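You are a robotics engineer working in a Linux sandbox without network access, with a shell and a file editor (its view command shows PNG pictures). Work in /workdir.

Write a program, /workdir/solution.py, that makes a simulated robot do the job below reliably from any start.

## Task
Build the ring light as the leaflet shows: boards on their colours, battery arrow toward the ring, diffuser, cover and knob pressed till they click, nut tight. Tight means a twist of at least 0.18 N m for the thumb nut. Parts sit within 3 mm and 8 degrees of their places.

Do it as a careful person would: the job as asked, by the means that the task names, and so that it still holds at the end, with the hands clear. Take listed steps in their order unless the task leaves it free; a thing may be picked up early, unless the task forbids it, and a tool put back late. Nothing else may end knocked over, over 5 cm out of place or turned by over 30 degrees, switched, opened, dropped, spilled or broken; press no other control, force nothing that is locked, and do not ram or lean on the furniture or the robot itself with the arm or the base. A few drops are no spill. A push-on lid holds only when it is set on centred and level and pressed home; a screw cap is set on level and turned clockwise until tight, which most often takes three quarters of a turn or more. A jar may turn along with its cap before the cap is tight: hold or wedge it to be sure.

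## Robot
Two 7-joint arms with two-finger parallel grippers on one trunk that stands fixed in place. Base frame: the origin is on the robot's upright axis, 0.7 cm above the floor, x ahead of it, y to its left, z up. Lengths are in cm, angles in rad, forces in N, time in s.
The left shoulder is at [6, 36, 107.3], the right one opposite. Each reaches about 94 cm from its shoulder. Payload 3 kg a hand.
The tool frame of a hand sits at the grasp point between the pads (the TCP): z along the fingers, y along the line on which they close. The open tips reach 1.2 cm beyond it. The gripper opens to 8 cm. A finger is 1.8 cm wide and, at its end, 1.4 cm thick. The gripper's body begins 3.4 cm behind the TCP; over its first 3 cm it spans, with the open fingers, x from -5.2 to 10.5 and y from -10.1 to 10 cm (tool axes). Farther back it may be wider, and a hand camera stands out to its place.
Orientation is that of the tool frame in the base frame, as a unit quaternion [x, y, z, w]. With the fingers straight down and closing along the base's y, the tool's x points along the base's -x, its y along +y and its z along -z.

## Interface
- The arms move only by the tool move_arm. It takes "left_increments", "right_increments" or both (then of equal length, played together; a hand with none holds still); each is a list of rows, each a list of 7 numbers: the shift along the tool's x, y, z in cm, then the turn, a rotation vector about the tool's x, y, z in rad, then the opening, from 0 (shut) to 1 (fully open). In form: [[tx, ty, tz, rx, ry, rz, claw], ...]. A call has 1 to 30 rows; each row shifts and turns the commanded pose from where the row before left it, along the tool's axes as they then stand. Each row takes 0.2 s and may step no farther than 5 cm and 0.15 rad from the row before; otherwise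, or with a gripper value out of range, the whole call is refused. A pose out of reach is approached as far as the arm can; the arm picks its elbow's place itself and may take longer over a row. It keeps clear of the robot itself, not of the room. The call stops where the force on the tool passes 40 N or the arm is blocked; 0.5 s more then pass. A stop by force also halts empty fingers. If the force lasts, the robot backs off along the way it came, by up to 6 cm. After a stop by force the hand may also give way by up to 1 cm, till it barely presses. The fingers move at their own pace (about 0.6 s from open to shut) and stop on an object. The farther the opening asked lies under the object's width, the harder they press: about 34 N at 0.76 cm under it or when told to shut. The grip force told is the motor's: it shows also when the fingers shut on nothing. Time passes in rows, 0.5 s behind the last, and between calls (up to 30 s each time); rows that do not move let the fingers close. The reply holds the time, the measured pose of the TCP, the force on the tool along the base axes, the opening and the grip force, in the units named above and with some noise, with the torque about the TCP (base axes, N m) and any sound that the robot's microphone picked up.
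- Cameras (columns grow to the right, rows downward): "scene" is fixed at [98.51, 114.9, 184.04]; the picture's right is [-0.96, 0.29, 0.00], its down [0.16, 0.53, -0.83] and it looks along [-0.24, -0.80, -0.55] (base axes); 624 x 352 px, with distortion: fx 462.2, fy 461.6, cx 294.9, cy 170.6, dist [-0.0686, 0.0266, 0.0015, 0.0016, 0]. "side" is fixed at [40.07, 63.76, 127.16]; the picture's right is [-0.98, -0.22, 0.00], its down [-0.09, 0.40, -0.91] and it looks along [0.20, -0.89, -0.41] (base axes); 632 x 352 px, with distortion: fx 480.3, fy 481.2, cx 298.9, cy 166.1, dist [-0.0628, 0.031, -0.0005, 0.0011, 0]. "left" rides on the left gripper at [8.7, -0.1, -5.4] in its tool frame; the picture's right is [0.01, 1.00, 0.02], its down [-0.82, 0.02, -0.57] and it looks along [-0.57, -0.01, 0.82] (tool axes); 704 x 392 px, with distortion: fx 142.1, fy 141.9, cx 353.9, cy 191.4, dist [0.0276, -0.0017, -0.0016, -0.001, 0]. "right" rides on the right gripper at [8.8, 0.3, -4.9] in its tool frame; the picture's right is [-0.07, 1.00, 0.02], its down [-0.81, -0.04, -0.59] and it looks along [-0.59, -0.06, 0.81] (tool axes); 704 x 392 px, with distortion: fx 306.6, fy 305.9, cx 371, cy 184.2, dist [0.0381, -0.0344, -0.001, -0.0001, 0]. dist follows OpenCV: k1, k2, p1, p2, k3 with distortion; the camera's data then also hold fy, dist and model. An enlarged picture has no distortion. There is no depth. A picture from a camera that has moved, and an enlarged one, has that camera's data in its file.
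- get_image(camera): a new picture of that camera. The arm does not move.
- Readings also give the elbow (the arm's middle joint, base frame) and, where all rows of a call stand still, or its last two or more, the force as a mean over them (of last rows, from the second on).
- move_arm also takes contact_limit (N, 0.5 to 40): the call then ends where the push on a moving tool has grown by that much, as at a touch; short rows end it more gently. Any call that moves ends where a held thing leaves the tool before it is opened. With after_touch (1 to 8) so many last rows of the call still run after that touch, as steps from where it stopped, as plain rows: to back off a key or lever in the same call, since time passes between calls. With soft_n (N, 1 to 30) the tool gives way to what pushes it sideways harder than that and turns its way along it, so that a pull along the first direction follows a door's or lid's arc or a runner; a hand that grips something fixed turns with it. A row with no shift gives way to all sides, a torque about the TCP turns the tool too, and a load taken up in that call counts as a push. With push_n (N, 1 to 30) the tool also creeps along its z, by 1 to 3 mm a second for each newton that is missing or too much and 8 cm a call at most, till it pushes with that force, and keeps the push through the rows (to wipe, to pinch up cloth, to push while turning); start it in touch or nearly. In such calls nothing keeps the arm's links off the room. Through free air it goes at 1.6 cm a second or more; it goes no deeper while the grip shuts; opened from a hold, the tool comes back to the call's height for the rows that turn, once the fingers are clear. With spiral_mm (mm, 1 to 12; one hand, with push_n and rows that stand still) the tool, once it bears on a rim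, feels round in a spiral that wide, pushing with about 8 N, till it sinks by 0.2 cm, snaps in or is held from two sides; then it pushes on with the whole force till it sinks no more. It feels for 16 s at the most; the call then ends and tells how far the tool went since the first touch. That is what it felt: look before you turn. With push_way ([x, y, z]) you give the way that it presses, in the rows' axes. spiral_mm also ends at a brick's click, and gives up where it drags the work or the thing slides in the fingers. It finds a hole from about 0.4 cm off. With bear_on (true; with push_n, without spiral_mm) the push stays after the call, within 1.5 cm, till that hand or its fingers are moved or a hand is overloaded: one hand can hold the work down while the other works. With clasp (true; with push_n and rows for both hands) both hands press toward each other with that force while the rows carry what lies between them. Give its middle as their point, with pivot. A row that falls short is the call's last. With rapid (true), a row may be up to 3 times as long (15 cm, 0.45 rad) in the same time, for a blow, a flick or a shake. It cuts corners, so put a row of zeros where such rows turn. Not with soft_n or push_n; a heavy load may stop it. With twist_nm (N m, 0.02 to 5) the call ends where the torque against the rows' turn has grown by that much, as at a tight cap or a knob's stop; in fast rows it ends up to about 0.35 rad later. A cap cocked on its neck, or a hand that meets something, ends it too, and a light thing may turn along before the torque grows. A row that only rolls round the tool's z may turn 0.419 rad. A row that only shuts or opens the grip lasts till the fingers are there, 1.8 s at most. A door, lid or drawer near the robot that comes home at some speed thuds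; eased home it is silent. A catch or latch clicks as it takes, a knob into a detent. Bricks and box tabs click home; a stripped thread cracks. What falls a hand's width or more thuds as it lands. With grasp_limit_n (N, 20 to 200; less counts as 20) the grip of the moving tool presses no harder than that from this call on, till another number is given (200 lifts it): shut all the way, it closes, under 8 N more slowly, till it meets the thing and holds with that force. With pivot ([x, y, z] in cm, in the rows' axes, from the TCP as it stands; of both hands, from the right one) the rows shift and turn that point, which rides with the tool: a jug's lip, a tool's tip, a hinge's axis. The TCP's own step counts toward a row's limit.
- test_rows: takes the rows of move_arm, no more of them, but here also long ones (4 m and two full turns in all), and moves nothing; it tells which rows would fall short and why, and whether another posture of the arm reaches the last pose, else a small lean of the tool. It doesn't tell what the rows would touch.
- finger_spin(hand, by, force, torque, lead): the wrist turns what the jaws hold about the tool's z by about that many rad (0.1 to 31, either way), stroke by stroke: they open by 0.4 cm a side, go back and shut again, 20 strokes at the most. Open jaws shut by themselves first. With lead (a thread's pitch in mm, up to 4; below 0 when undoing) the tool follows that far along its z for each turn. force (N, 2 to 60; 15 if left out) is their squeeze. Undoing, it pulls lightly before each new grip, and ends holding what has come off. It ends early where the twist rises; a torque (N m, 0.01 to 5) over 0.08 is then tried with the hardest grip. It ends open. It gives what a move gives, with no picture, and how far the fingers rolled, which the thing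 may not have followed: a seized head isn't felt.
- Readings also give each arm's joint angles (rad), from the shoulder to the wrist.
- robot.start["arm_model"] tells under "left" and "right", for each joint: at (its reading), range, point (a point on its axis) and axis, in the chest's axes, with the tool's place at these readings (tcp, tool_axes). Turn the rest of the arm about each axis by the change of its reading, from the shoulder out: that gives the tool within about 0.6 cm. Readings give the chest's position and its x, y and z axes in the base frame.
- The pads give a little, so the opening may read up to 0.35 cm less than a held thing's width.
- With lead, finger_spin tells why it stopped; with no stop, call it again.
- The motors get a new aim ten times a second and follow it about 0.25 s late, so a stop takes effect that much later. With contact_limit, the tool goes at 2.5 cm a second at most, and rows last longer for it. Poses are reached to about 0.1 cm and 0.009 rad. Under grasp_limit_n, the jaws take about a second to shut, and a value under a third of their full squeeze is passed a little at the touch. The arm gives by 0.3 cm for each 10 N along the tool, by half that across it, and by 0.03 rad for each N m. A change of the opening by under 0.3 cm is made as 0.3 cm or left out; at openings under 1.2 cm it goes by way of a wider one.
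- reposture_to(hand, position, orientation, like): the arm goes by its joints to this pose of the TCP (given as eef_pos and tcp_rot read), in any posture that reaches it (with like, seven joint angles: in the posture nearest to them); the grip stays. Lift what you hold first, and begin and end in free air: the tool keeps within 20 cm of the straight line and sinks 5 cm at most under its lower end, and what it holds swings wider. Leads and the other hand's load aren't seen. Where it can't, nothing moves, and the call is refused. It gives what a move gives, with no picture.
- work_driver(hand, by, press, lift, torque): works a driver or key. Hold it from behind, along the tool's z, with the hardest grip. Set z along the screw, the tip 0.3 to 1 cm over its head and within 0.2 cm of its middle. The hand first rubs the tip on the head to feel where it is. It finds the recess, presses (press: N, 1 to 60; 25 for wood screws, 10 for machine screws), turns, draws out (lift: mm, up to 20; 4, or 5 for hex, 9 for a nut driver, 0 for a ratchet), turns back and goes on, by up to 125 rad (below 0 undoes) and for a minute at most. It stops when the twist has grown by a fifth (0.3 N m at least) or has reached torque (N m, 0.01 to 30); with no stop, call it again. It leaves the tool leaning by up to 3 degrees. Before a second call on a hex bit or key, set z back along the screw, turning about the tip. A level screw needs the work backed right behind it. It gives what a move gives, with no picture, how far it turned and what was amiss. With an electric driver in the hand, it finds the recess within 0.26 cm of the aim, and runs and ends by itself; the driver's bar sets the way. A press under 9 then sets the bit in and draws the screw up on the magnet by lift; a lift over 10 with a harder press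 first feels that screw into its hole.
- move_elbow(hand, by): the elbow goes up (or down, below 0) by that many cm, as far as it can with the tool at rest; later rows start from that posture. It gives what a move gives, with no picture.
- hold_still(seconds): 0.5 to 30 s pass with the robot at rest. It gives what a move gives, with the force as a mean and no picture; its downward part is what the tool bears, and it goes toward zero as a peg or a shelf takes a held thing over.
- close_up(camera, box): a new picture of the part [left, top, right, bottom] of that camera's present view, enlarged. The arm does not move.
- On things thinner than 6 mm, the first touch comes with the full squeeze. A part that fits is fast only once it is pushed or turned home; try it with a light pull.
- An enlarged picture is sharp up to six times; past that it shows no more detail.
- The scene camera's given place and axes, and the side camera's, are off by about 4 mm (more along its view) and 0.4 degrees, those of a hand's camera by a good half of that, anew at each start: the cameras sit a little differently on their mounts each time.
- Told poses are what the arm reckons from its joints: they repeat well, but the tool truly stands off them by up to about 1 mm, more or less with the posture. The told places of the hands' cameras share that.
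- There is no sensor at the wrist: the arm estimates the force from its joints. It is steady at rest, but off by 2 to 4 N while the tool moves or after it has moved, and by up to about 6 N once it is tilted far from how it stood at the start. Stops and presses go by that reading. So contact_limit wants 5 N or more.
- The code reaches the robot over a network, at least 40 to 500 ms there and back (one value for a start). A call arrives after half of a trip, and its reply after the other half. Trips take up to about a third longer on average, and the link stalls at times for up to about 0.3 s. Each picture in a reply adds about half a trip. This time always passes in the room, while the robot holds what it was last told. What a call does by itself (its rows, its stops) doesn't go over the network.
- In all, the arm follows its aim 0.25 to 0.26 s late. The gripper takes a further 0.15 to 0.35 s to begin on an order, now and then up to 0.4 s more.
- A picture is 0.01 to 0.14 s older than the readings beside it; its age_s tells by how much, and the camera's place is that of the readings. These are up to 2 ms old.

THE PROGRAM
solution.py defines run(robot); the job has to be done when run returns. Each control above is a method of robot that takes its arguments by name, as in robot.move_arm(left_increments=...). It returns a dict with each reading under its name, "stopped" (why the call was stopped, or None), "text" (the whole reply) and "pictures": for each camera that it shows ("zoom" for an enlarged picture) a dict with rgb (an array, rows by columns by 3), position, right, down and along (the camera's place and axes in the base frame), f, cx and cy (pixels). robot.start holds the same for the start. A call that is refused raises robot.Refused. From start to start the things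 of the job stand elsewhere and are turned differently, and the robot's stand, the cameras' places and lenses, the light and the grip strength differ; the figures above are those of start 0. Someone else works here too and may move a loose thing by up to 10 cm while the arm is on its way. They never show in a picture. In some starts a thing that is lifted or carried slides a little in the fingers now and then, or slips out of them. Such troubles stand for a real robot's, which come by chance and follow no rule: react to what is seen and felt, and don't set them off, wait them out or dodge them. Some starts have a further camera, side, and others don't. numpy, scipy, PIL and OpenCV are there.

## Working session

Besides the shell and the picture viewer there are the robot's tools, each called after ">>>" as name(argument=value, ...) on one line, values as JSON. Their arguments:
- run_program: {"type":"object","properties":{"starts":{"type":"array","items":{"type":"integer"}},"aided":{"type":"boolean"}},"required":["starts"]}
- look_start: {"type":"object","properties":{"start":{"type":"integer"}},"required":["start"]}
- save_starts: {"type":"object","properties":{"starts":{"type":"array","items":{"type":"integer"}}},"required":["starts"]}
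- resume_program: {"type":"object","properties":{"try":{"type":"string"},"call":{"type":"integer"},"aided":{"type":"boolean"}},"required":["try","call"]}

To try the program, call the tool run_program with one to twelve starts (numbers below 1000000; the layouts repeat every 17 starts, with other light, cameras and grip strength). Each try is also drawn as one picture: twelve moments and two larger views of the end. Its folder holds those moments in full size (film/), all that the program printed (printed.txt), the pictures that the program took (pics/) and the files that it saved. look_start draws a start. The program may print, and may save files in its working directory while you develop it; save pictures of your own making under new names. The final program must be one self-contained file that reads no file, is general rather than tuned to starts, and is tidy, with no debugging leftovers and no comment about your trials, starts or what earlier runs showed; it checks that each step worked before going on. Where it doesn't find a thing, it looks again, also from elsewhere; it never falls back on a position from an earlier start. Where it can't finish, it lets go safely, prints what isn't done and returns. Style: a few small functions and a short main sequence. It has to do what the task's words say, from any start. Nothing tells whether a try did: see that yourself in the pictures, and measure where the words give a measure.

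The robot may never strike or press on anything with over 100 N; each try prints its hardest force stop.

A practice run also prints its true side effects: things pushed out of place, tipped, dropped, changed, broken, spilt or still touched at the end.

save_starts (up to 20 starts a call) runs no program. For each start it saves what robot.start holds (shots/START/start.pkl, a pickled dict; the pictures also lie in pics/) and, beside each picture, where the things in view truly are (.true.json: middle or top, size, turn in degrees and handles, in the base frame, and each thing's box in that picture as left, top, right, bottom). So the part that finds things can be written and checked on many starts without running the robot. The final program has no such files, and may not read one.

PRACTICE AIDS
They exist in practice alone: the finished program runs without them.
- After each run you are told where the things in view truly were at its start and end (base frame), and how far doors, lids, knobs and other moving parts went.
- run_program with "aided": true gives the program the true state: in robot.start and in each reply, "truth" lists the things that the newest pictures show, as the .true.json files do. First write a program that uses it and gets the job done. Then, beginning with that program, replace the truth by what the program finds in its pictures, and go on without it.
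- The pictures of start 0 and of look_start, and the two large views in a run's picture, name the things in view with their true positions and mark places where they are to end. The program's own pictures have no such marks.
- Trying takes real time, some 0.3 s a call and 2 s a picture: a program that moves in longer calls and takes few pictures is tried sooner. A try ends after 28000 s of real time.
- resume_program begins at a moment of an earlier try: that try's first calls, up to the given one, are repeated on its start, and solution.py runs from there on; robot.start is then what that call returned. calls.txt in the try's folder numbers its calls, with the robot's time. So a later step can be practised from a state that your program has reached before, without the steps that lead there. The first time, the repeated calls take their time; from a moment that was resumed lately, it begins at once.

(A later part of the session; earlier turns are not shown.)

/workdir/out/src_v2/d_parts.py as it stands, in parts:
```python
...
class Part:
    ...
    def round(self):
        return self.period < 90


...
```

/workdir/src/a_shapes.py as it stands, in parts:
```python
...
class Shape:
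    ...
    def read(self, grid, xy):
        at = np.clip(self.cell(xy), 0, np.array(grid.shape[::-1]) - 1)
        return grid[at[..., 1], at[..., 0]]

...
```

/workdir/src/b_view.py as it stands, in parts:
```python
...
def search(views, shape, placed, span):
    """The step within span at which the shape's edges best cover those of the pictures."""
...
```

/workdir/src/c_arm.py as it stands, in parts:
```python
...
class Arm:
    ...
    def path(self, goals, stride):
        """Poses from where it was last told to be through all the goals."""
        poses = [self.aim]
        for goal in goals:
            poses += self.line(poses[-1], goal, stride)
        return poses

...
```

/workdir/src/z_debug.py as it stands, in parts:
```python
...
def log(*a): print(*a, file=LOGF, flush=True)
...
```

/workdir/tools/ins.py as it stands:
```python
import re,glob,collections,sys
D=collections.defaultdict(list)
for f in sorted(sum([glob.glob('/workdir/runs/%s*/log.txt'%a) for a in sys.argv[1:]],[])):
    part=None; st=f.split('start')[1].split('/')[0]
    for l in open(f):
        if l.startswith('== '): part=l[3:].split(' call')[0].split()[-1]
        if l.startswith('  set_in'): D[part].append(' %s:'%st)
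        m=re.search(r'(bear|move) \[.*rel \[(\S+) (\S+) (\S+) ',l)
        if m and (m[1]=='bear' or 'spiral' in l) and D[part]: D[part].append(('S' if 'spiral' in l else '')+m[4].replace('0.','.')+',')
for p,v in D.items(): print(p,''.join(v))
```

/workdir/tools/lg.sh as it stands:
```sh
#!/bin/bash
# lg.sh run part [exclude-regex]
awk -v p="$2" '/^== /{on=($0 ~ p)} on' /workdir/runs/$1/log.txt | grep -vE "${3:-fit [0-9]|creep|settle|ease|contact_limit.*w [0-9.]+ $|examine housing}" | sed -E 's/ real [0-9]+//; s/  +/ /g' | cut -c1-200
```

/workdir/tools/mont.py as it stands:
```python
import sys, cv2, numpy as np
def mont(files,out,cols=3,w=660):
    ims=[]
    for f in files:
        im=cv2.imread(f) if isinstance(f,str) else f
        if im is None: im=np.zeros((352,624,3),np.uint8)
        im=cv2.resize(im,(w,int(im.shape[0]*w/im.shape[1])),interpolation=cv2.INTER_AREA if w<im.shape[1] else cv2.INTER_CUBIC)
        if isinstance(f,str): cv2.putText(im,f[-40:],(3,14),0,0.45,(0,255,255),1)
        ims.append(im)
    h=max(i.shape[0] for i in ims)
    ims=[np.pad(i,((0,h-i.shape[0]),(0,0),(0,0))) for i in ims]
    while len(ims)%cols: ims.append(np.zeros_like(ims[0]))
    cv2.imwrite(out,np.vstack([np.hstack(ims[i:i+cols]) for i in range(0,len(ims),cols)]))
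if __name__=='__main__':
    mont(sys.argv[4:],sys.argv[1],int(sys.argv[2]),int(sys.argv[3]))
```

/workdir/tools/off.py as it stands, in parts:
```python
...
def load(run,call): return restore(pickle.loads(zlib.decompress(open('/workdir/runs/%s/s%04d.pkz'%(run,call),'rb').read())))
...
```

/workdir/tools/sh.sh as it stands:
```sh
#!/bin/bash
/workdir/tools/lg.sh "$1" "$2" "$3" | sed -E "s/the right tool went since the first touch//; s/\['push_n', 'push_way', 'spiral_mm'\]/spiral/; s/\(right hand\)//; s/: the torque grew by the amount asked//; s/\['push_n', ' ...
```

```bash
cd /workdir && tools/sh.sh 023_start170 cover 'settle|ease|examine housing' | sed -n 1,75p | cut -c1-125
```

```text
== cover
 fit 197 examine v2 dof4 q0.97 n2187 mm [-0.2 -0.1 0.2] deg [ 0. 0. -0.]
 fit 198 examine v2 dof4 q0.94 n744 mm [ 0. 1.1 -1. ] deg [ 0. 0. -0.2]
 ex cover True [80.01 -40.42 74.59 y84.5 t0.0]
 seat_taken None [0.55 10.14 -1.00 y179.8 t0.0]
 pick cover pitch -0 w 7.60 open 8.00 h 1.94 twist -47 stretch 66.1
 fit 199 track v1 dof3 q0.99 n308 mm [-0.3 0.6 -0. ] deg [0. 0. 0.2]
 fit 200 track v1 dof3 q1.00 n308 mm [-0.3 0.6 -0. ] deg [0. 0. 0.2]
 fit 201 track v1 dof3 q1.00 n308 mm [-0. 0. -0.] deg [0. 0. 0.]
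 fit 202 track v1 dof3 q0.89 n308 mm [ 0. 0.6 -0. ] deg [ 0. -0. 0.1]
 fit 203 track v1 dof3 q0.89 n308 mm [ 0. 0.6 -0. ] deg [ 0. -0. 0.1]
 fit 204 track v2 dof3 q0.91 n616 mm [-0. -0.5 -0. ] deg [ 0. -0. -0.2]
 move ['contact_limit'] 1 F [-0.4 1. 0.4] tcp [ 79.91 -40.47 76.56] tw -47 Mz 0.03 w 7.97 
 fit 205 track v1 dof3 q0.77 n274 mm [ 0.3 0.2 -0. ] deg [ 0. -0. -0.3]
 fit 206 track v1 dof3 q0.75 n274 mm [ 0.2 0.2 -0. ] deg [ 0. 0. -0.6]
 fit 207 track v1 dof3 q0.76 n274 mm [-0. 0. -0.] deg [ 0. -0. -0.2]
 picked w 7.62 F 35
 set_down [72.50 -52.50 74.59 y84.5 t0.0]
 fit 208 check_grip v1 dof0 q0.67 n273 mm [-0. -0. -0.] deg [ 0. -0. 0.]
 fit 209 check_grip v1 dof4 q0.87 n274 mm [-0.4 -0.3 -0.3] deg [ 0. 0.4 -0. ]
 fit 210 check_grip v1 dof4 q0.88 n275 mm [-0.4 -0.3 -0.3] deg [ 0. 0.4 -0. ]
 fit 211 check_grip v1 dof4 q0.88 n275 mm [-0.4 -0.3 -0.3] deg [ 0. 0.4 -0. ]
 bear [6] 6 F [-2.2 2.2 6.2] tcp [ 72.39 -52.51 76.57] tw -36 Mz -0.05 w 7.62 
 fit 212 examine v2 dof4 q0.97 n2183 mm [ 0.2 0. -0.1] deg [ 0. 0. -0.]
 fit 213 examine v2 dof4 q0.92 n744 mm [-0.1 -0.7 -1.2] deg [-0. -0. 0.7]
 ex cover True [72.43 -52.48 74.59 y85.2 t0.0]
 seat_taken None [12.58 4.03 -1.00 y-179.6 t0.0]
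 pick cover pitch -0 w 5.07 open 6.27 h 2.57 twist 54 stretch 60.4
 fit 214 track v1 dof3 q0.97 n289 mm [-0.3 -0.1 -0. ] deg [ 0. 0. -0.3]
 fit 215 track v1 dof3 q0.97 n289 mm [-0.3 -0.1 -0. ] deg [ 0. 0. -0.3]
 fit 216 track v1 dof3 q0.97 n289 mm [-0. -0. -0.] deg [ 0. 0. -0.]
 fit 217 track v1 dof3 q0.92 n288 mm [-0.5 0.2 -0. ] deg [0. 0. 0.1]
 fit 218 track v1 dof3 q0.92 n288 mm [-0.5 0.2 -0. ] deg [0. 0. 0.1]
 fit 219 track v2 dof3 q0.92 n577 mm [ 0.2 -0.1 -0. ] deg [ 0. 0. -0.]
 move ['contact_limit'] 1 F [-1.1 -1.8 1.1] tcp [ 72.39 -52.55 77.2 ] tw 54 Mz 0.08 w 6.30 
 fit 220 track v1 dof3 q0.86 n236 mm [-0.5 0.5 -0. ] deg [ 0. -0. 0.1]
 fit 221 track v1 dof3 q0.85 n235 mm [-0.5 0.5 -0. ] deg [ 0. -0. 0.1]
 fit 222 track v1 dof3 q0.85 n233 mm [-0. 0. -0.] deg [ 0. -0. 0.]
 picked w 5.03 F 35
 set_in twist 42 stretch 55.3
 fit 223 check_grip v1 dof0 q0.07 n249 mm [0. 0. 0.] deg [-0. 0. 0.]
 fit 224 check_grip v1 dof4 q0.28 n249 mm [ 1.5 -0.1 0.9] deg [-0. 0.2 0. ]
 fit 225 check_grip v1 dof4 q0.33 n249 mm [ 2.4 -0.2 -1.2] deg [-0. -1.7 0. ]
 fit 226 check_grip v1 dof4 q0.70 n248 mm [ 0.6 -0.2 9.3] deg [-0. 8.9 -0. ]
 fit 227 track v1 dof3 q0.05 n130 mm [-0.1 -0. -0. ] deg [-0. -0. 0.]
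 fit 228 track v1 dof3 q0.14 n113 mm [4.8 5.4 0. ] deg [ 0. 0. -1.7]
 TROUBLE in track the housing is no longer where it was
 TROUBLE in set_in the housing is no longer where it was
 free_hand w 4.98
 set_down [62.50 -42.50 74.59 y84.7 t0.0]
 fit 229 check_grip v1 dof0 q0.54 n249 mm [-0. 0. -0.] deg [-0. 0. 0.]
 fit 230 check_grip v1 dof4 q0.91 n249 mm [-0.6 0. 0.9] deg [0. 2. 0.]
 fit 231 check_grip v1 dof4 q0.91 n248 mm [-0.6 0. 0.9] deg [0. 2. 0.]
 fit 232 check_grip v1 dof4 q0.91 n248 mm [-0.6 0. 0.9] deg [0. 2. 0.]
 bear [6] 6 F [ 0. -3.7 4.9] tcp [ 62.47 -42.8 78.7 ] tw 46 Mz 0.03 w 4.98 
 fit 233 examine v2 dof4 q0.19 n2107 mm [-9.5 1.9 6.2] deg [-0. 0. -6.7]
 survey 0
 stock cover[62.49 -42.70 75.08 y84.5 t0.1] cradle[57.05 -11.12 74.49 y11.2 t0.0] nut[54.69 -30.59 74.48 y-0.0 t0.0] knob[77.
 fit 234 examine v2 dof4 q0.96 n2201 mm [ 0.3 8.4 -11.7] deg [ 0. 0. -2.7]
 fit 235 examine v2 dof4 q0.54 n744 mm [3.7 7.9 5.6] deg [-0. 0. -0.5]
 fit 236 examine v2 dof4 q0.46 n744 mm [4.6 5.7 1.5] deg [-0. -0. -0.3]
 fit 237 examine v2 dof4 q0.22 n744 mm [7.5 8.1 1.6] deg [ -0. -0. -19.6]
 fit 238 examine v2 dof4 q0.18 n716 mm [ 2.8 -12. -2.4] deg [ 0. 0. 16.8]
 fit 239 examine v2 dof4 q0.25 n720 mm [ -5. -18. 0.6] deg [-0. 0. -0.9]
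 fit 240 examine v2 dof4 q0.13 n732 mm [ 1.1 6.6 -2.2] deg [ 0. 0. -15.4]
 fit 241 examine v2 dof4 q0.25 n733 mm [-3.4 -5.6 1.4] deg [-0. 0. 21.]
 fit 242 examine v2 dof4 q0.53 n744 mm [-0.2 0.2 0.4] deg [-0. 0. 0.]
 fit 243 examine v2 dof6 q0.96 n664 mm [4.8 1.1 0.4] deg [-13.3 0.4 -0.9]
 fit 244 examine v2 dof6 q0.96 n663 mm [ 1.2 -6.8 -5.2] deg [-13.3 0.4 -0.4]
 ex cover True [62.43 -42.21 75.12 y83.5 t13.4]
 seat_taken None [10.04 -4.60 -0.49 y-178.8 t13.4]
 pick cover pitch -0 w 5.07 open 6.27 h 2.57 twist 45 stretch 44.4
 fit 245 track v1 dof3 q0.98 n289 mm [-0.4 -0.3 0. ] deg [ 0. -0. 0.1]
 fit 246 track v1 dof3 q0.98 n289 mm [-0.4 -0.3 0. ] deg [ 0. -0. 0.1]
 fit 247 track v1 dof3 q0.98 n289 mm [-0. 0. 0.] deg [ 0. -0. 0.]
```

```bash
cd /workdir && tools/sh.sh 023_start176 yellow 'settle|ease|examine housing' | awk '/set_in/{n++} n>=2' | sed -n 1,45p | cut -c1-150; tools/sh.sh 023_start178 yellow 'settle|examine housing' | awk '/set_in/{n++} n>=2' | cut -c1-150
```

```text
 set_in twist 110 stretch 69.0
 fit 78 check_grip v1 dof0 q0.65 n184 mm [-0. -0. -0.] deg [ 0. -0. -0.]
 fit 79 check_grip v1 dof4 q0.78 n184 mm [ 0.9 -0.1 -0.5] deg [-0. -0.5 -0. ]
 fit 80 check_grip v1 dof4 q0.78 n184 mm [ 0.9 -0.1 -0.5] deg [ 0. -0.5 -0. ]
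 fit 81 check_grip v1 dof4 q0.78 n184 mm [ 0.9 -0.1 -0.5] deg [ 0. -0.5 -0. ]
 fit 82 track v1 dof3 q0.69 n285 mm [1. 0.9 0. ] deg [-0. 0. -0.3]
 fit 83 track v1 dof3 q0.69 n283 mm [1.1 0.8 0. ] deg [-0. 0. -0.4]
 fit 84 track v1 dof3 q0.68 n283 mm [ 0. -0. 0.] deg [-0. 0. -0.1]
 fit 85 check_grip v1 dof0 q0.76 n185 mm [-0. 0. -0.] deg [-0. -0. -0.]
 fit 86 check_grip v1 dof4 q0.84 n184 mm [ 0.2 0.3 -0.3] deg [-0. 0.2 -0. ]
 fit 87 check_grip v1 dof4 q0.84 n183 mm [ 0.2 0.4 -0.3] deg [-0. 0.2 -0. ]
 fit 88 check_grip v1 dof4 q0.84 n184 mm [ 0.2 0.4 -0.3] deg [-0. 0.2 -0. ]
 fit 89 track v1 dof3 q0.66 n241 mm [-0.4 0.5 -0. ] deg [ 0. -0. -0.1]
 fit 90 track v1 dof3 q0.78 n230 mm [-2.8 1. -0. ] deg [0. 0. 1.]
 fit 91 track v2 dof3 q0.72 n504 mm [-0.1 0.1 -0. ] deg [-0. 0. 0.1]
 bear [8] 4 F [-3.1 -2.7 7. ] rel [0.02 0.01 1.03 y-0.1 t0.1] 
 bear [8] 3 F [-0.9 -0.3 7.6] rel [-0.07 -0.03 1.02 y-0.2 t0.2] 
 bear [8] 4 F [-0.1 -2.4 7.7] rel [0.03 -0.13 0.99 y0.4 t0.1] 
 bear [8] 5 F [-1.1 1.1 6.7] rel [0.12 0.00 1.00 y-0.1 t0.3] 
 bear [8] 4 F [-1.9 1.1 6.8] rel [0.08 0.07 0.99 y-0.1 t0.4] 
 bear [8] 3 F [-2.3 -0.5 6.6] rel [0.06 0.12 1.00 y-0.1 t0.2] 
 bear [8] 3 F [-1.8 -0.4 6.6] rel [-0.04 0.07 0.98 y-0.1 t0.3] 
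 bear [8] 3 F [ 1. -0.3 6.7] rel [0.03 0.01 1.00 y0.4 t0.3] 
 move spiral 1 F [ 1.2 -0.6 2.1] rel [0.44 0.04 0.34 y0.3 t1.8] : [0.39, -0.1, -0.66] | stopped in row 1 : it sank 
 bear [10] 3 F [-3.5 -1.3 9.2] rel [0.46 0.10 0.34 y0.4 t1.9] 
 fit 92 examine v2 dof4 q0.78 n2278 mm [ 1.1 1.6 -0.2] deg [-0. -0. -0.7]
 fit 93 examine v2 dof4 q0.86 n621 mm [-1.8 -0.4 -0.4] deg [0. 0. 0.1]
 ex yellow board True [85.51 -10.23 77.46 y-6.0 t1.9]
 seat_taken 0 [0.13 0.22 0.27 y1.2 t1.9]
 set_in twist 134 stretch 63.2
 fit 55 check_grip v1 dof0 q0.51 n187 mm [-0. -0. -0.] deg [ 0. -0. -0.]
 fit 56 check_grip v1 dof4 q0.67 n186 mm [ 1.6 0.7 -1.1] deg [-0. -0.2 0. ]
 fit 57 check_grip v1 dof4 q0.67 n189 mm [ 3.1 0.7 -1.4] deg [-0. -0.4 0. ]
 fit 58 check_grip v1 dof4 q0.67 n189 mm [ 3.1 0.7 -1.4] deg [-0. -0.6 0. ]
 fit 59 track v1 dof3 q0.67 n424 mm [ 0. -0.6 0. ] deg [-0. 0. -0.1]
 fit 60 track v1 dof3 q0.66 n419 mm [-0.2 -1.1 0. ] deg [-0. 0. -0.2]
 fit 61 track v1 dof3 q0.66 n422 mm [-0.2 -0.5 0. ] deg [-0. 0. -0.]
 fit 62 check_grip v1 dof0 q0.77 n187 mm [ 0. -0. 0.] deg [-0. 0. 0.]
 fit 63 check_grip v1 dof4 q0.78 n187 mm [ 0.3 -0.2 -0.1] deg [-0. 0.3 0. ]
 fit 64 check_grip v1 dof4 q0.78 n188 mm [ 0.3 -0.2 -0.1] deg [-0. 0.2 0. ]
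 fit 65 check_grip v1 dof4 q0.78 n187 mm [ 0.3 -0.2 -0.1] deg [-0. 0.3 0. ]
 fit 66 track v1 dof3 q0.62 n383 mm [0.8 0.6 0. ] deg [-0. 0. -0.3]
 fit 67 track v1 dof3 q0.63 n379 mm [0.3 1.7 0. ] deg [ 0. 0. -0.]
 fit 68 track v2 dof3 q0.61 n808 mm [-0.3 -0. 0. ] deg [-0. 0. 0.1]
 bear [8] 6 F [0.3 0.1 7.4] rel [-0.02 0.02 0.59 y0.2 t0.6] 
 ease 2 F [ 0.7 -0.9 1.5] rel [-0.02 0.01 0.62 y0.1 t0.2] 
 fit 69 examine v2 dof4 q0.81 n2242 mm [-0. -0.9 0.3] deg [-0. -0. 0.5]
 fit 70 examine v2 dof4 q0.96 n586 mm [-0.5 0.9 -5.1] deg [ 0. -0. 0.6]
 ex yellow board True [80.53 -12.71 77.03 y16.9 t0.2]
 seat_taken 0 [0.02 0.02 0.12 y0.2 t0.2]
```

```bash
cd /workdir && python3 tools/mont.py /tmp/m.png 2 900 runs/023_start176/f084.jpg runs/023_start176/f088.jpg runs/023_start176/f089.jpg runs/023_start176/f090.jpg runs/023_start176/f092.jpg runs/023_start176/f093.jpg
```

```text
(no output)
```

View /tmp/m.png

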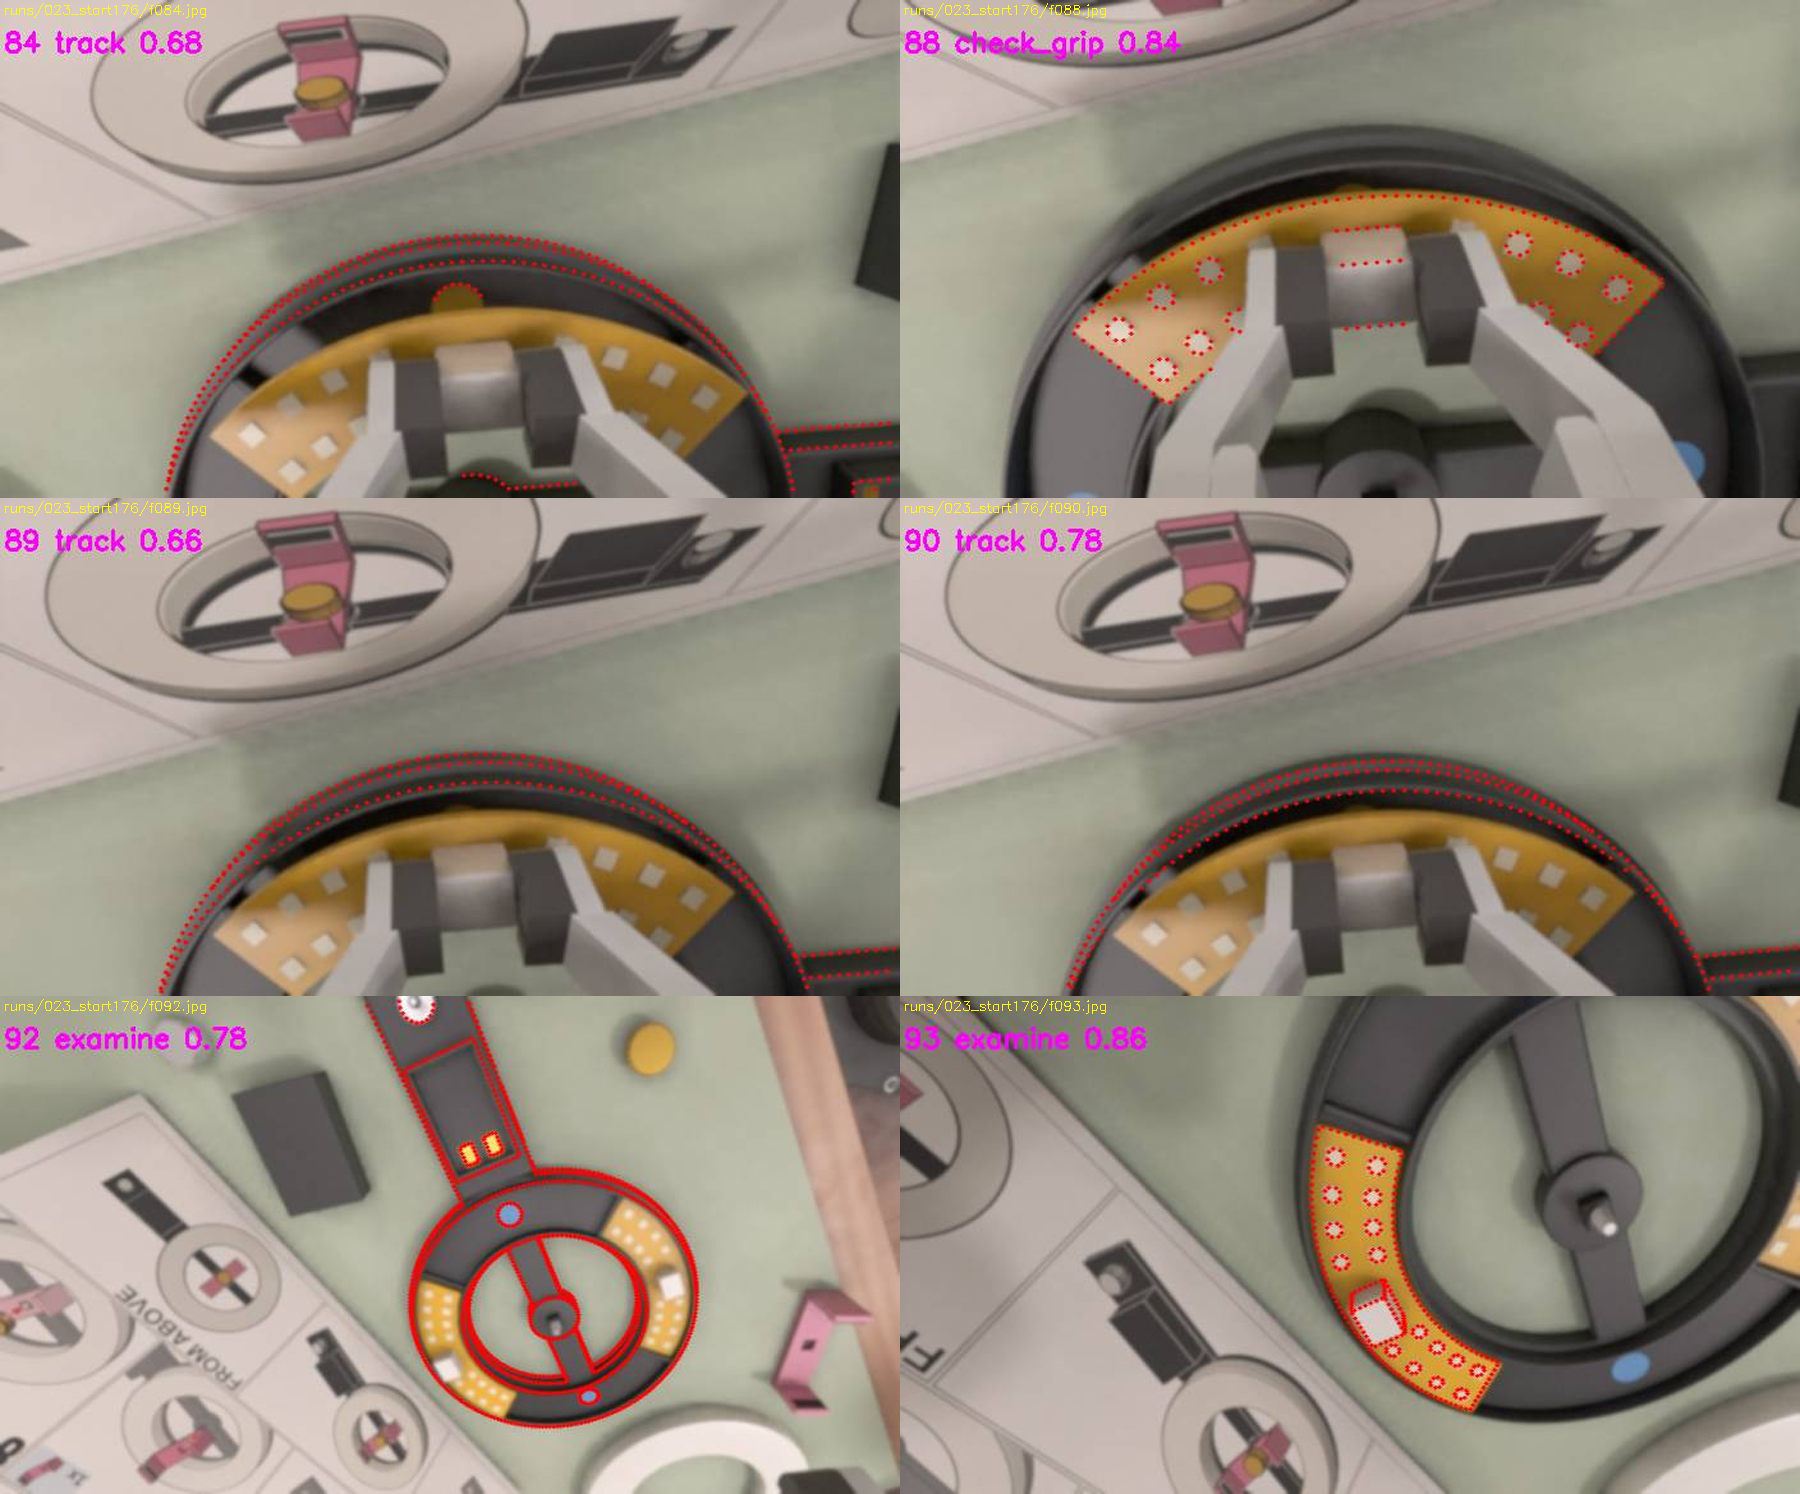

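```bash
cd /workdir && cat > tools/seats.py <<'E'
import sys,glob,re,collections
D=collections.defaultdict(list)
for r in sys.argv[1:]:
  for f in sorted(glob.glob('/workdir/runs/%s_start*/log.txt'%r)):
    part=None
    for l in open(f):
        if l.startswith('== '): part=l.split(' call')[0].split()[-1]
        m=re.match(r'  seat_taken (\S+) \[(\S+) (\S+) (\S+) y(\S+) t([\d.]+)',l)
        if m:
            x,y,z,a,t=map(float,m.groups()[1:])
            if abs(x)+abs(y)<1.2: D[part].append((f.split('start')[1].split('/')[0],m[1],x,y,z,a,t))
import numpy as np
for p,v in D.items():
    A=np.array([e[2:] for e in v]); A[:,3]=(A[:,3]+90)%180-90
    print(p,len(v),'mean',np.median(A,0).round(2),'sd',A.std(0).round(2))
    for e in v:
        if e[1]=='None' or np.hypot(e[2],e[3])>.15 or abs(e[4]-np.median(A[:,2]))>.13 or e[6]>1.2: print('    ',e)
E
python3 tools/seats.py 022 023
cat > tools/tracks.py <<'E'
import sys,glob,re
for r in sys.argv[1:]:
  for f in sorted(glob.glob('/workdir/runs/%s_start*/log.txt'%r)):
    L=open(f).read().split('\n'); held=False
    for i,l in enumerate(L):
        if l.startswith('== '): part=l.split(' call')[0].split()[-1]
        if l.startswith('  set_in'): held=True
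        if l.startswith('  pick '): held=False
        if ' track ' in l and ' track ' not in L[i-1] or (' track ' in l and sum(' track ' in x for x in L[i-3:i])==3 and ' track ' not in L[i-4]):
            if ' track ' not in L[i+1] or 'TROUBLE' in l: continue
            q=[float(re.search(r' q(\S+)',x)[1]) for x in L[i:i+2]]
            if q[1]>q[0]+.06 and q[1]>.3: print(f.split('start')[1].split('/')[0],part,'housing' if held else 'pick',q,L[i].split()[1],re.search(r'mm (.*) deg',L[i])[1],re.search(r'mm (.*) deg',L[i+1])[1])
E
python3 tools/tracks.py 023
```

```text
board 72 mean [-0.    0.    0.03  0.15  0.2 ] sd [0.05 0.06 0.07 0.36 0.23]
     ('13', '0', 0.06, 0.15, 0.01, 0.8, 0.1)
     ('14', '0', 0.16, 0.1, 0.03, 0.6, 0.2)
     ('15', '1', 0.09, 0.15, 0.02, 0.6, 0.2)
     ('16', '1', 0.06, 0.07, 0.2, 0.2, 0.1)
     ('16', '0', -0.03, -0.1, 0.26, 0.3, 0.2)
     ('176', '0', 0.13, 0.22, 0.27, 1.2, 1.9)
diffuser 18 mean [ 2.000e-02 -3.000e-02  8.000e-02 -7.445e+01  2.000e-01] sd [3.000e-02 3.000e-02 5.000e-02 7.792e+01 2.100e-01]
battery 18 mean [0.01 0.   0.15 0.15 0.2 ] sd [0.04 0.03 0.11 0.18 0.11]
     ('11', '0', -0.01, 0.02, 0.0, 0.3, 0.1)
     ('13', '0', 0.05, 0.02, -0.01, -0.2, 0.1)
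     ('14', '0', 0.05, -0.01, -0.05, 0.1, 0.1)
     ('173', '0', 0.04, -0.01, 0.3, 0.3, 0.3)
     ('178', '0', -0.03, -0.04, 0.3, -0.2, 0.3)
cover 18 mean [0.02 0.   0.03 0.   0.1 ] sd [0.02 0.04 0.05 0.19 0.13]
cradle 18 mean [-0.02 -0.03 -0.06 -0.1   0.2 ] sd [0.03 0.03 0.06 0.27 0.11]
nut 18 mean [0.000e+00 4.000e-02 5.400e-01 7.465e+01 2.500e-01] sd [2.000e-02 3.000e-02 1.100e-01 8.064e+01 1.400e-01]
     ('13', '0', -0.01, 0.01, 0.74, 87.4, 0.5)
     ('7', '0', -0.02, -0.0, 0.4, 90.2, 0.2)
     ('170', '0', 0.01, 0.03, 0.68, 104.6, 0.3)
     ('173', '0', 0.02, 0.04, 0.72, 89.6, 0.3)
     ('174', '0', 0.04, 0.06, 0.71, 90.1, 0.4)
     ('175', '0', 0.02, 0.02, 0.67, 90.3, 0.2)
     ('178', '0', 0.0, 0.04, 0.67, 74.7, 0.2)
     ('180', '0', 0.0, 0.02, 0.37, 74.6, 0.4)
knob 18 mean [ 5.000e-02 -2.000e-02  6.000e-02 -2.255e+01  3.000e-01] sd [2.000e-02 5.000e-02 7.000e-02 2.233e+01 1.500e-01]
     ('7', '0', 0.07, 0.06, -0.07, 104.9, 0.3)
170 diffuser pick [0.58, 0.71] 133 [-1.3 -1.  -0. ] [-2.1 -0.7 -0. ]
173 cover pick [0.65, 0.81] 212 [ 0.9 -0.5  0. ] [ 1.  -1.5  0. ]
176 board housing [0.66, 0.78] 89 [-0.4  0.5 -0. ] [-2.8  1.  -0. ]
```

```bash
cd /workdir && for f in runs/02[23]_start*/log.txt; do awk -v f=$f '/^== /{p=$2} /heard/{s=s" "p} END{print substr(f,6,12), s}' $f; done; python3 tools/ins.py 022 | grep -E "^(battery|board)"; for s in 174 173; do tools/sh.sh 023_start$s battery 'settle|examine housing| track ' | awk '/set_in/{n++} n>=1' | cut -c1-130; done
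```

```text
022_start10/  diffuser cover knob
022_start11/  diffuser diffuser cover knob
022_start13/  diffuser cover cover knob
022_start14/  diffuser diffuser cover knob
022_start15/  diffuser cover knob knob
022_start16/  diffuser cover knob knob
022_start7/l  diffuser cover knob
022_start9/l  diffuser diffuser cover knob
023_start170  diffuser cover knob
023_start171  diffuser cover knob
023_start172  diffuser cover cover knob knob
023_start173  diffuser cover knob
023_start174  diffuser cover knob
023_start175  diffuser cover knob
023_start176  diffuser cover knob
023_start178  diffuser cover knob
023_start179  diffuser cover knob
023_start180  diffuser diffuser cover knob
board  10:-.02, 10:.00, 10:.08, 10:.09, 11:.08, 11:.05, 11:.09, 11:.15, 13:.03, 13:.10, 13:.11, 13:.13, 14:-.01, 14:.08, 14: 14:.57, 14:.93,.13, 15:.06, 15:.03, 15:.15, 15:.14, 16:.02, 16:.05, 16:.94,.07, 16:.12, 7:.05, 7:.01, 7:.13, 7:.19, 9:-.00, 9:.02, 9:.14, 9:.98,1.00,.13,
battery  10:.40, 11:.13, 13:.11, 14:.12, 15:.35, 16:.41, 7:.30, 9:.24,
 set_in twist 49 stretch 58.5
 fit 174 check_grip v1 dof0 q0.95 n326 mm [-0. -0. -0.] deg [ 0. -0. -0.]
 fit 175 check_grip v1 dof4 q0.95 n326 mm [ 0.5 0. -0.4] deg [-0. 0. -0.]
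 fit 176 check_grip v1 dof4 q0.95 n326 mm [ 0.5 0. -0.4] deg [-0. 0. -0.]
 fit 177 check_grip v1 dof4 q0.95 n327 mm [ 0.5 0. -0.4] deg [-0. 0. -0.]
 fit 181 check_grip v1 dof0 q0.93 n326 mm [ 0. -0. 0.] deg [ 0. 0. -0.]
 fit 182 check_grip v1 dof4 q0.95 n327 mm [ 0.6 -0.1 -0.2] deg [ 0. 0.1 -0. ]
 fit 183 check_grip v1 dof4 q0.95 n327 mm [ 0.6 -0.1 -0.2] deg [ 0. 0.1 -0. ]
 fit 184 check_grip v1 dof4 q0.95 n326 mm [ 0.6 -0.1 -0.2] deg [ 0. 0.1 -0. ]
 bear [8] 8 F [-2.9 2.5 7.6] rel [-0.02 0.03 -0.02 y-0.0 t0.2] 
 ease 3 F [-1. 1. 0.2] rel [-0.02 0.03 -0.02 y0.1 t0.3] 
 fit 188 examine v2 dof4 q0.94 n2203 mm [-1.1 0.5 0.4] deg [ 0. 0. -0.1]
 fit 189 examine v2 dof4 q0.92 n715 mm [-0. -0.3 0.5] deg [ 0. -0. -0.]
 fit 190 examine v2 dof4 q0.43 n713 mm [-0.1 0.5 0.6] deg [-0. -0. 0.1]
 ex battery True [72.69 -34.97 75.56 y-85.2 t0.3]
 seat_taken 0 [0.09 -0.02 0.03 y0.2 t0.3]
 set_in twist 44 stretch 56.7
 fit 187 check_grip v1 dof0 q0.84 n332 mm [-0. 0. -0.] deg [ 0. -0. 0.]
 fit 188 check_grip v1 dof4 q0.95 n308 mm [ 0.3 0. -0.5] deg [-0. -0.1 0. ]
 fit 189 check_grip v1 dof4 q0.96 n311 mm [ 0.3 0. -0.5] deg [-0. -0.1 0. ]
 fit 190 check_grip v1 dof4 q0.96 n331 mm [ 0.3 0. -0.5] deg [-0. -0.1 0. ]
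 fit 194 check_grip v1 dof0 q0.87 n331 mm [-0. -0. -0.] deg [ 0. 0. -0.]
 fit 195 check_grip v1 dof4 q0.95 n332 mm [-0.2 -0.3 0.1] deg [-0. 0. 0.]
 fit 196 check_grip v1 dof4 q0.95 n333 mm [-0.2 -0.3 0.1] deg [-0. 0. 0.]
 fit 197 check_grip v1 dof4 q0.95 n333 mm [-0.2 -0.3 0.1] deg [-0. 0. 0.]
 bear [8] 5 F [-1.7 0.6 7. ] rel [0.04 -0.02 0.34 y0.4 t0.1] 
 ease 2 F [ 1.1 0.2 -1.2] rel [0.05 -0.05 0.34 y0.2 t0.3] 
 fit 201 examine v2 dof4 q0.96 n2131 mm [-0.3 -0.1 0.2] deg [-0. 0. -0.1]
 fit 202 examine v2 dof4 q0.90 n832 mm [-0.4 -0.1 -0.1] deg [ 0. -0. -0.]
 fit 203 examine v2 dof4 q0.37 n828 mm [ 0.3 4.7 -0. ] deg [0. 0. 0.1]
 ex battery True [70.77 -37.94 75.84 y-92.6 t0.3]
 seat_taken 0 [0.04 -0.01 0.30 y0.3 t0.3]
```

```bash
cd /workdir && ls shots/3 shots/3/pics; python3 - <<'E'
import json,glob
for s in (3,4,11):
    d=json.load(open(glob.glob(f'/workdir/shots/{s}/pics/*scene.true.json')[0]))
    it=d if isinstance(d,list) else d.get('things',d)
    if s==3 and not isinstance(d,list): print(d.keys())
    for t in it:
        if 'battery' in t['name'] or 'housing' in t['name']: print(s,t)
E
ls runs/023_start173 | grep -v -E "^f[0-9]|pkz"; cat runs/023_start173/printed.txt | head
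```

```text
shots/3:
pics
start.pkl

shots/3/pics:
000_left.json
000_left.png
000_left.true.json
000_right.json
000_right.png
000_right.true.json
000_scene.json
000_scene.png
000_scene.true.json
000_side.json
000_side.png
000_side.true.json
dict_keys(['time_s', 'things'])
3 {'name': 'ring light housing', 'centre': [71.3, -28.2, 76.2], 'size': [36.5, 22.9, 3.5], 'yaw': -93.0, 'tilt': 0, 'foot_top_z': [74.5, 78.0], 'box': [315, 131, 384, 230]}
3 {'name': 'battery pack', 'centre': [57.2, -41.6, 75.6], 'size': [6.5, 3.9, 2.3], 'yaw': 97.0, 'tilt': 0, 'foot_top_z': [74.5, 76.7], 'box': [282, 189, 298, 212]}
3 {'name': 'battery cover', 'centre': [81.5, -38.7, 75.8], 'size': [7.8, 5.2, 2.7], 'yaw': 87.0, 'tilt': 0, 'foot_top_z': [74.5, 77.2], 'box': [358, 197, 382, 229]}
4 {'name': 'ring light housing', 'centre': [72.1, -26.2, 76.3], 'size': [32.4, 20.3, 3.1], 'yaw': -85.0, 'tilt': 0, 'foot_top_z': [74.8, 77.9], 'box': [266, 131, 358, 216]}
4 {'name': 'battery pack', 'centre': [60.4, -42.8, 75.8], 'size': [5.8, 3.5, 2.0], 'yaw': -153.0, 'tilt': 0, 'foot_top_z': [74.8, 76.8], 'box': [303, 223, 324, 249]}
4 {'name': 'battery cover', 'centre': [81.9, -39.6, 76.0], 'size': [6.9, 4.6, 2.4], 'yaw': 69.0, 'tilt': 0, 'foot_top_z': [74.8, 77.2], 'box': [357, 173, 382, 201]}
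11 {'name': 'ring light housing', 'centre': [73.7, -20.7, 77.0], 'size': [31.7, 19.9, 3.0], 'yaw': -101.0, 'tilt': 0, 'foot_top_z': [75.4, 78.5], 'box': [261, 129, 343, 206]}
11 {'name': 'battery pack', 'centre': [62.4, -37.2, 76.4], 'size': [5.6, 3.4, 2.0], 'yaw': -128.0, 'tilt': 0, 'foot_top_z': [75.4, 77.4], 'box': [311, 209, 327, 232]}
11 {'name': 'battery cover', 'centre': [84.2, -35.7, 76.6], 'size': [6.7, 4.5, 2.3], 'yaw': 96.0, 'tilt': 0, 'foot_top_z': [75.4, 77.8], 'box': [352, 158, 380, 183]}
calls.txt
film
film.png
log.txt
pics
printed.txt
solution.py
blue board: the blue board is no longer where it was
The ring light is built.
```

```bash
cd /workdir && python3 - <<'E'
import sys,re,glob,os,cv2,numpy as np
sys.path.insert(0,'tools')
from mont import mont
ims=[]
for run,k in (('023_start173',202),('023_start174',189),('023_start173',193),('023_start174',180)):
    ims.append('runs/%s/f%03d.jpg'%(run,k))
mont(ims,'/tmp/m.png',2,900)
E
```

```text
(no output)
```

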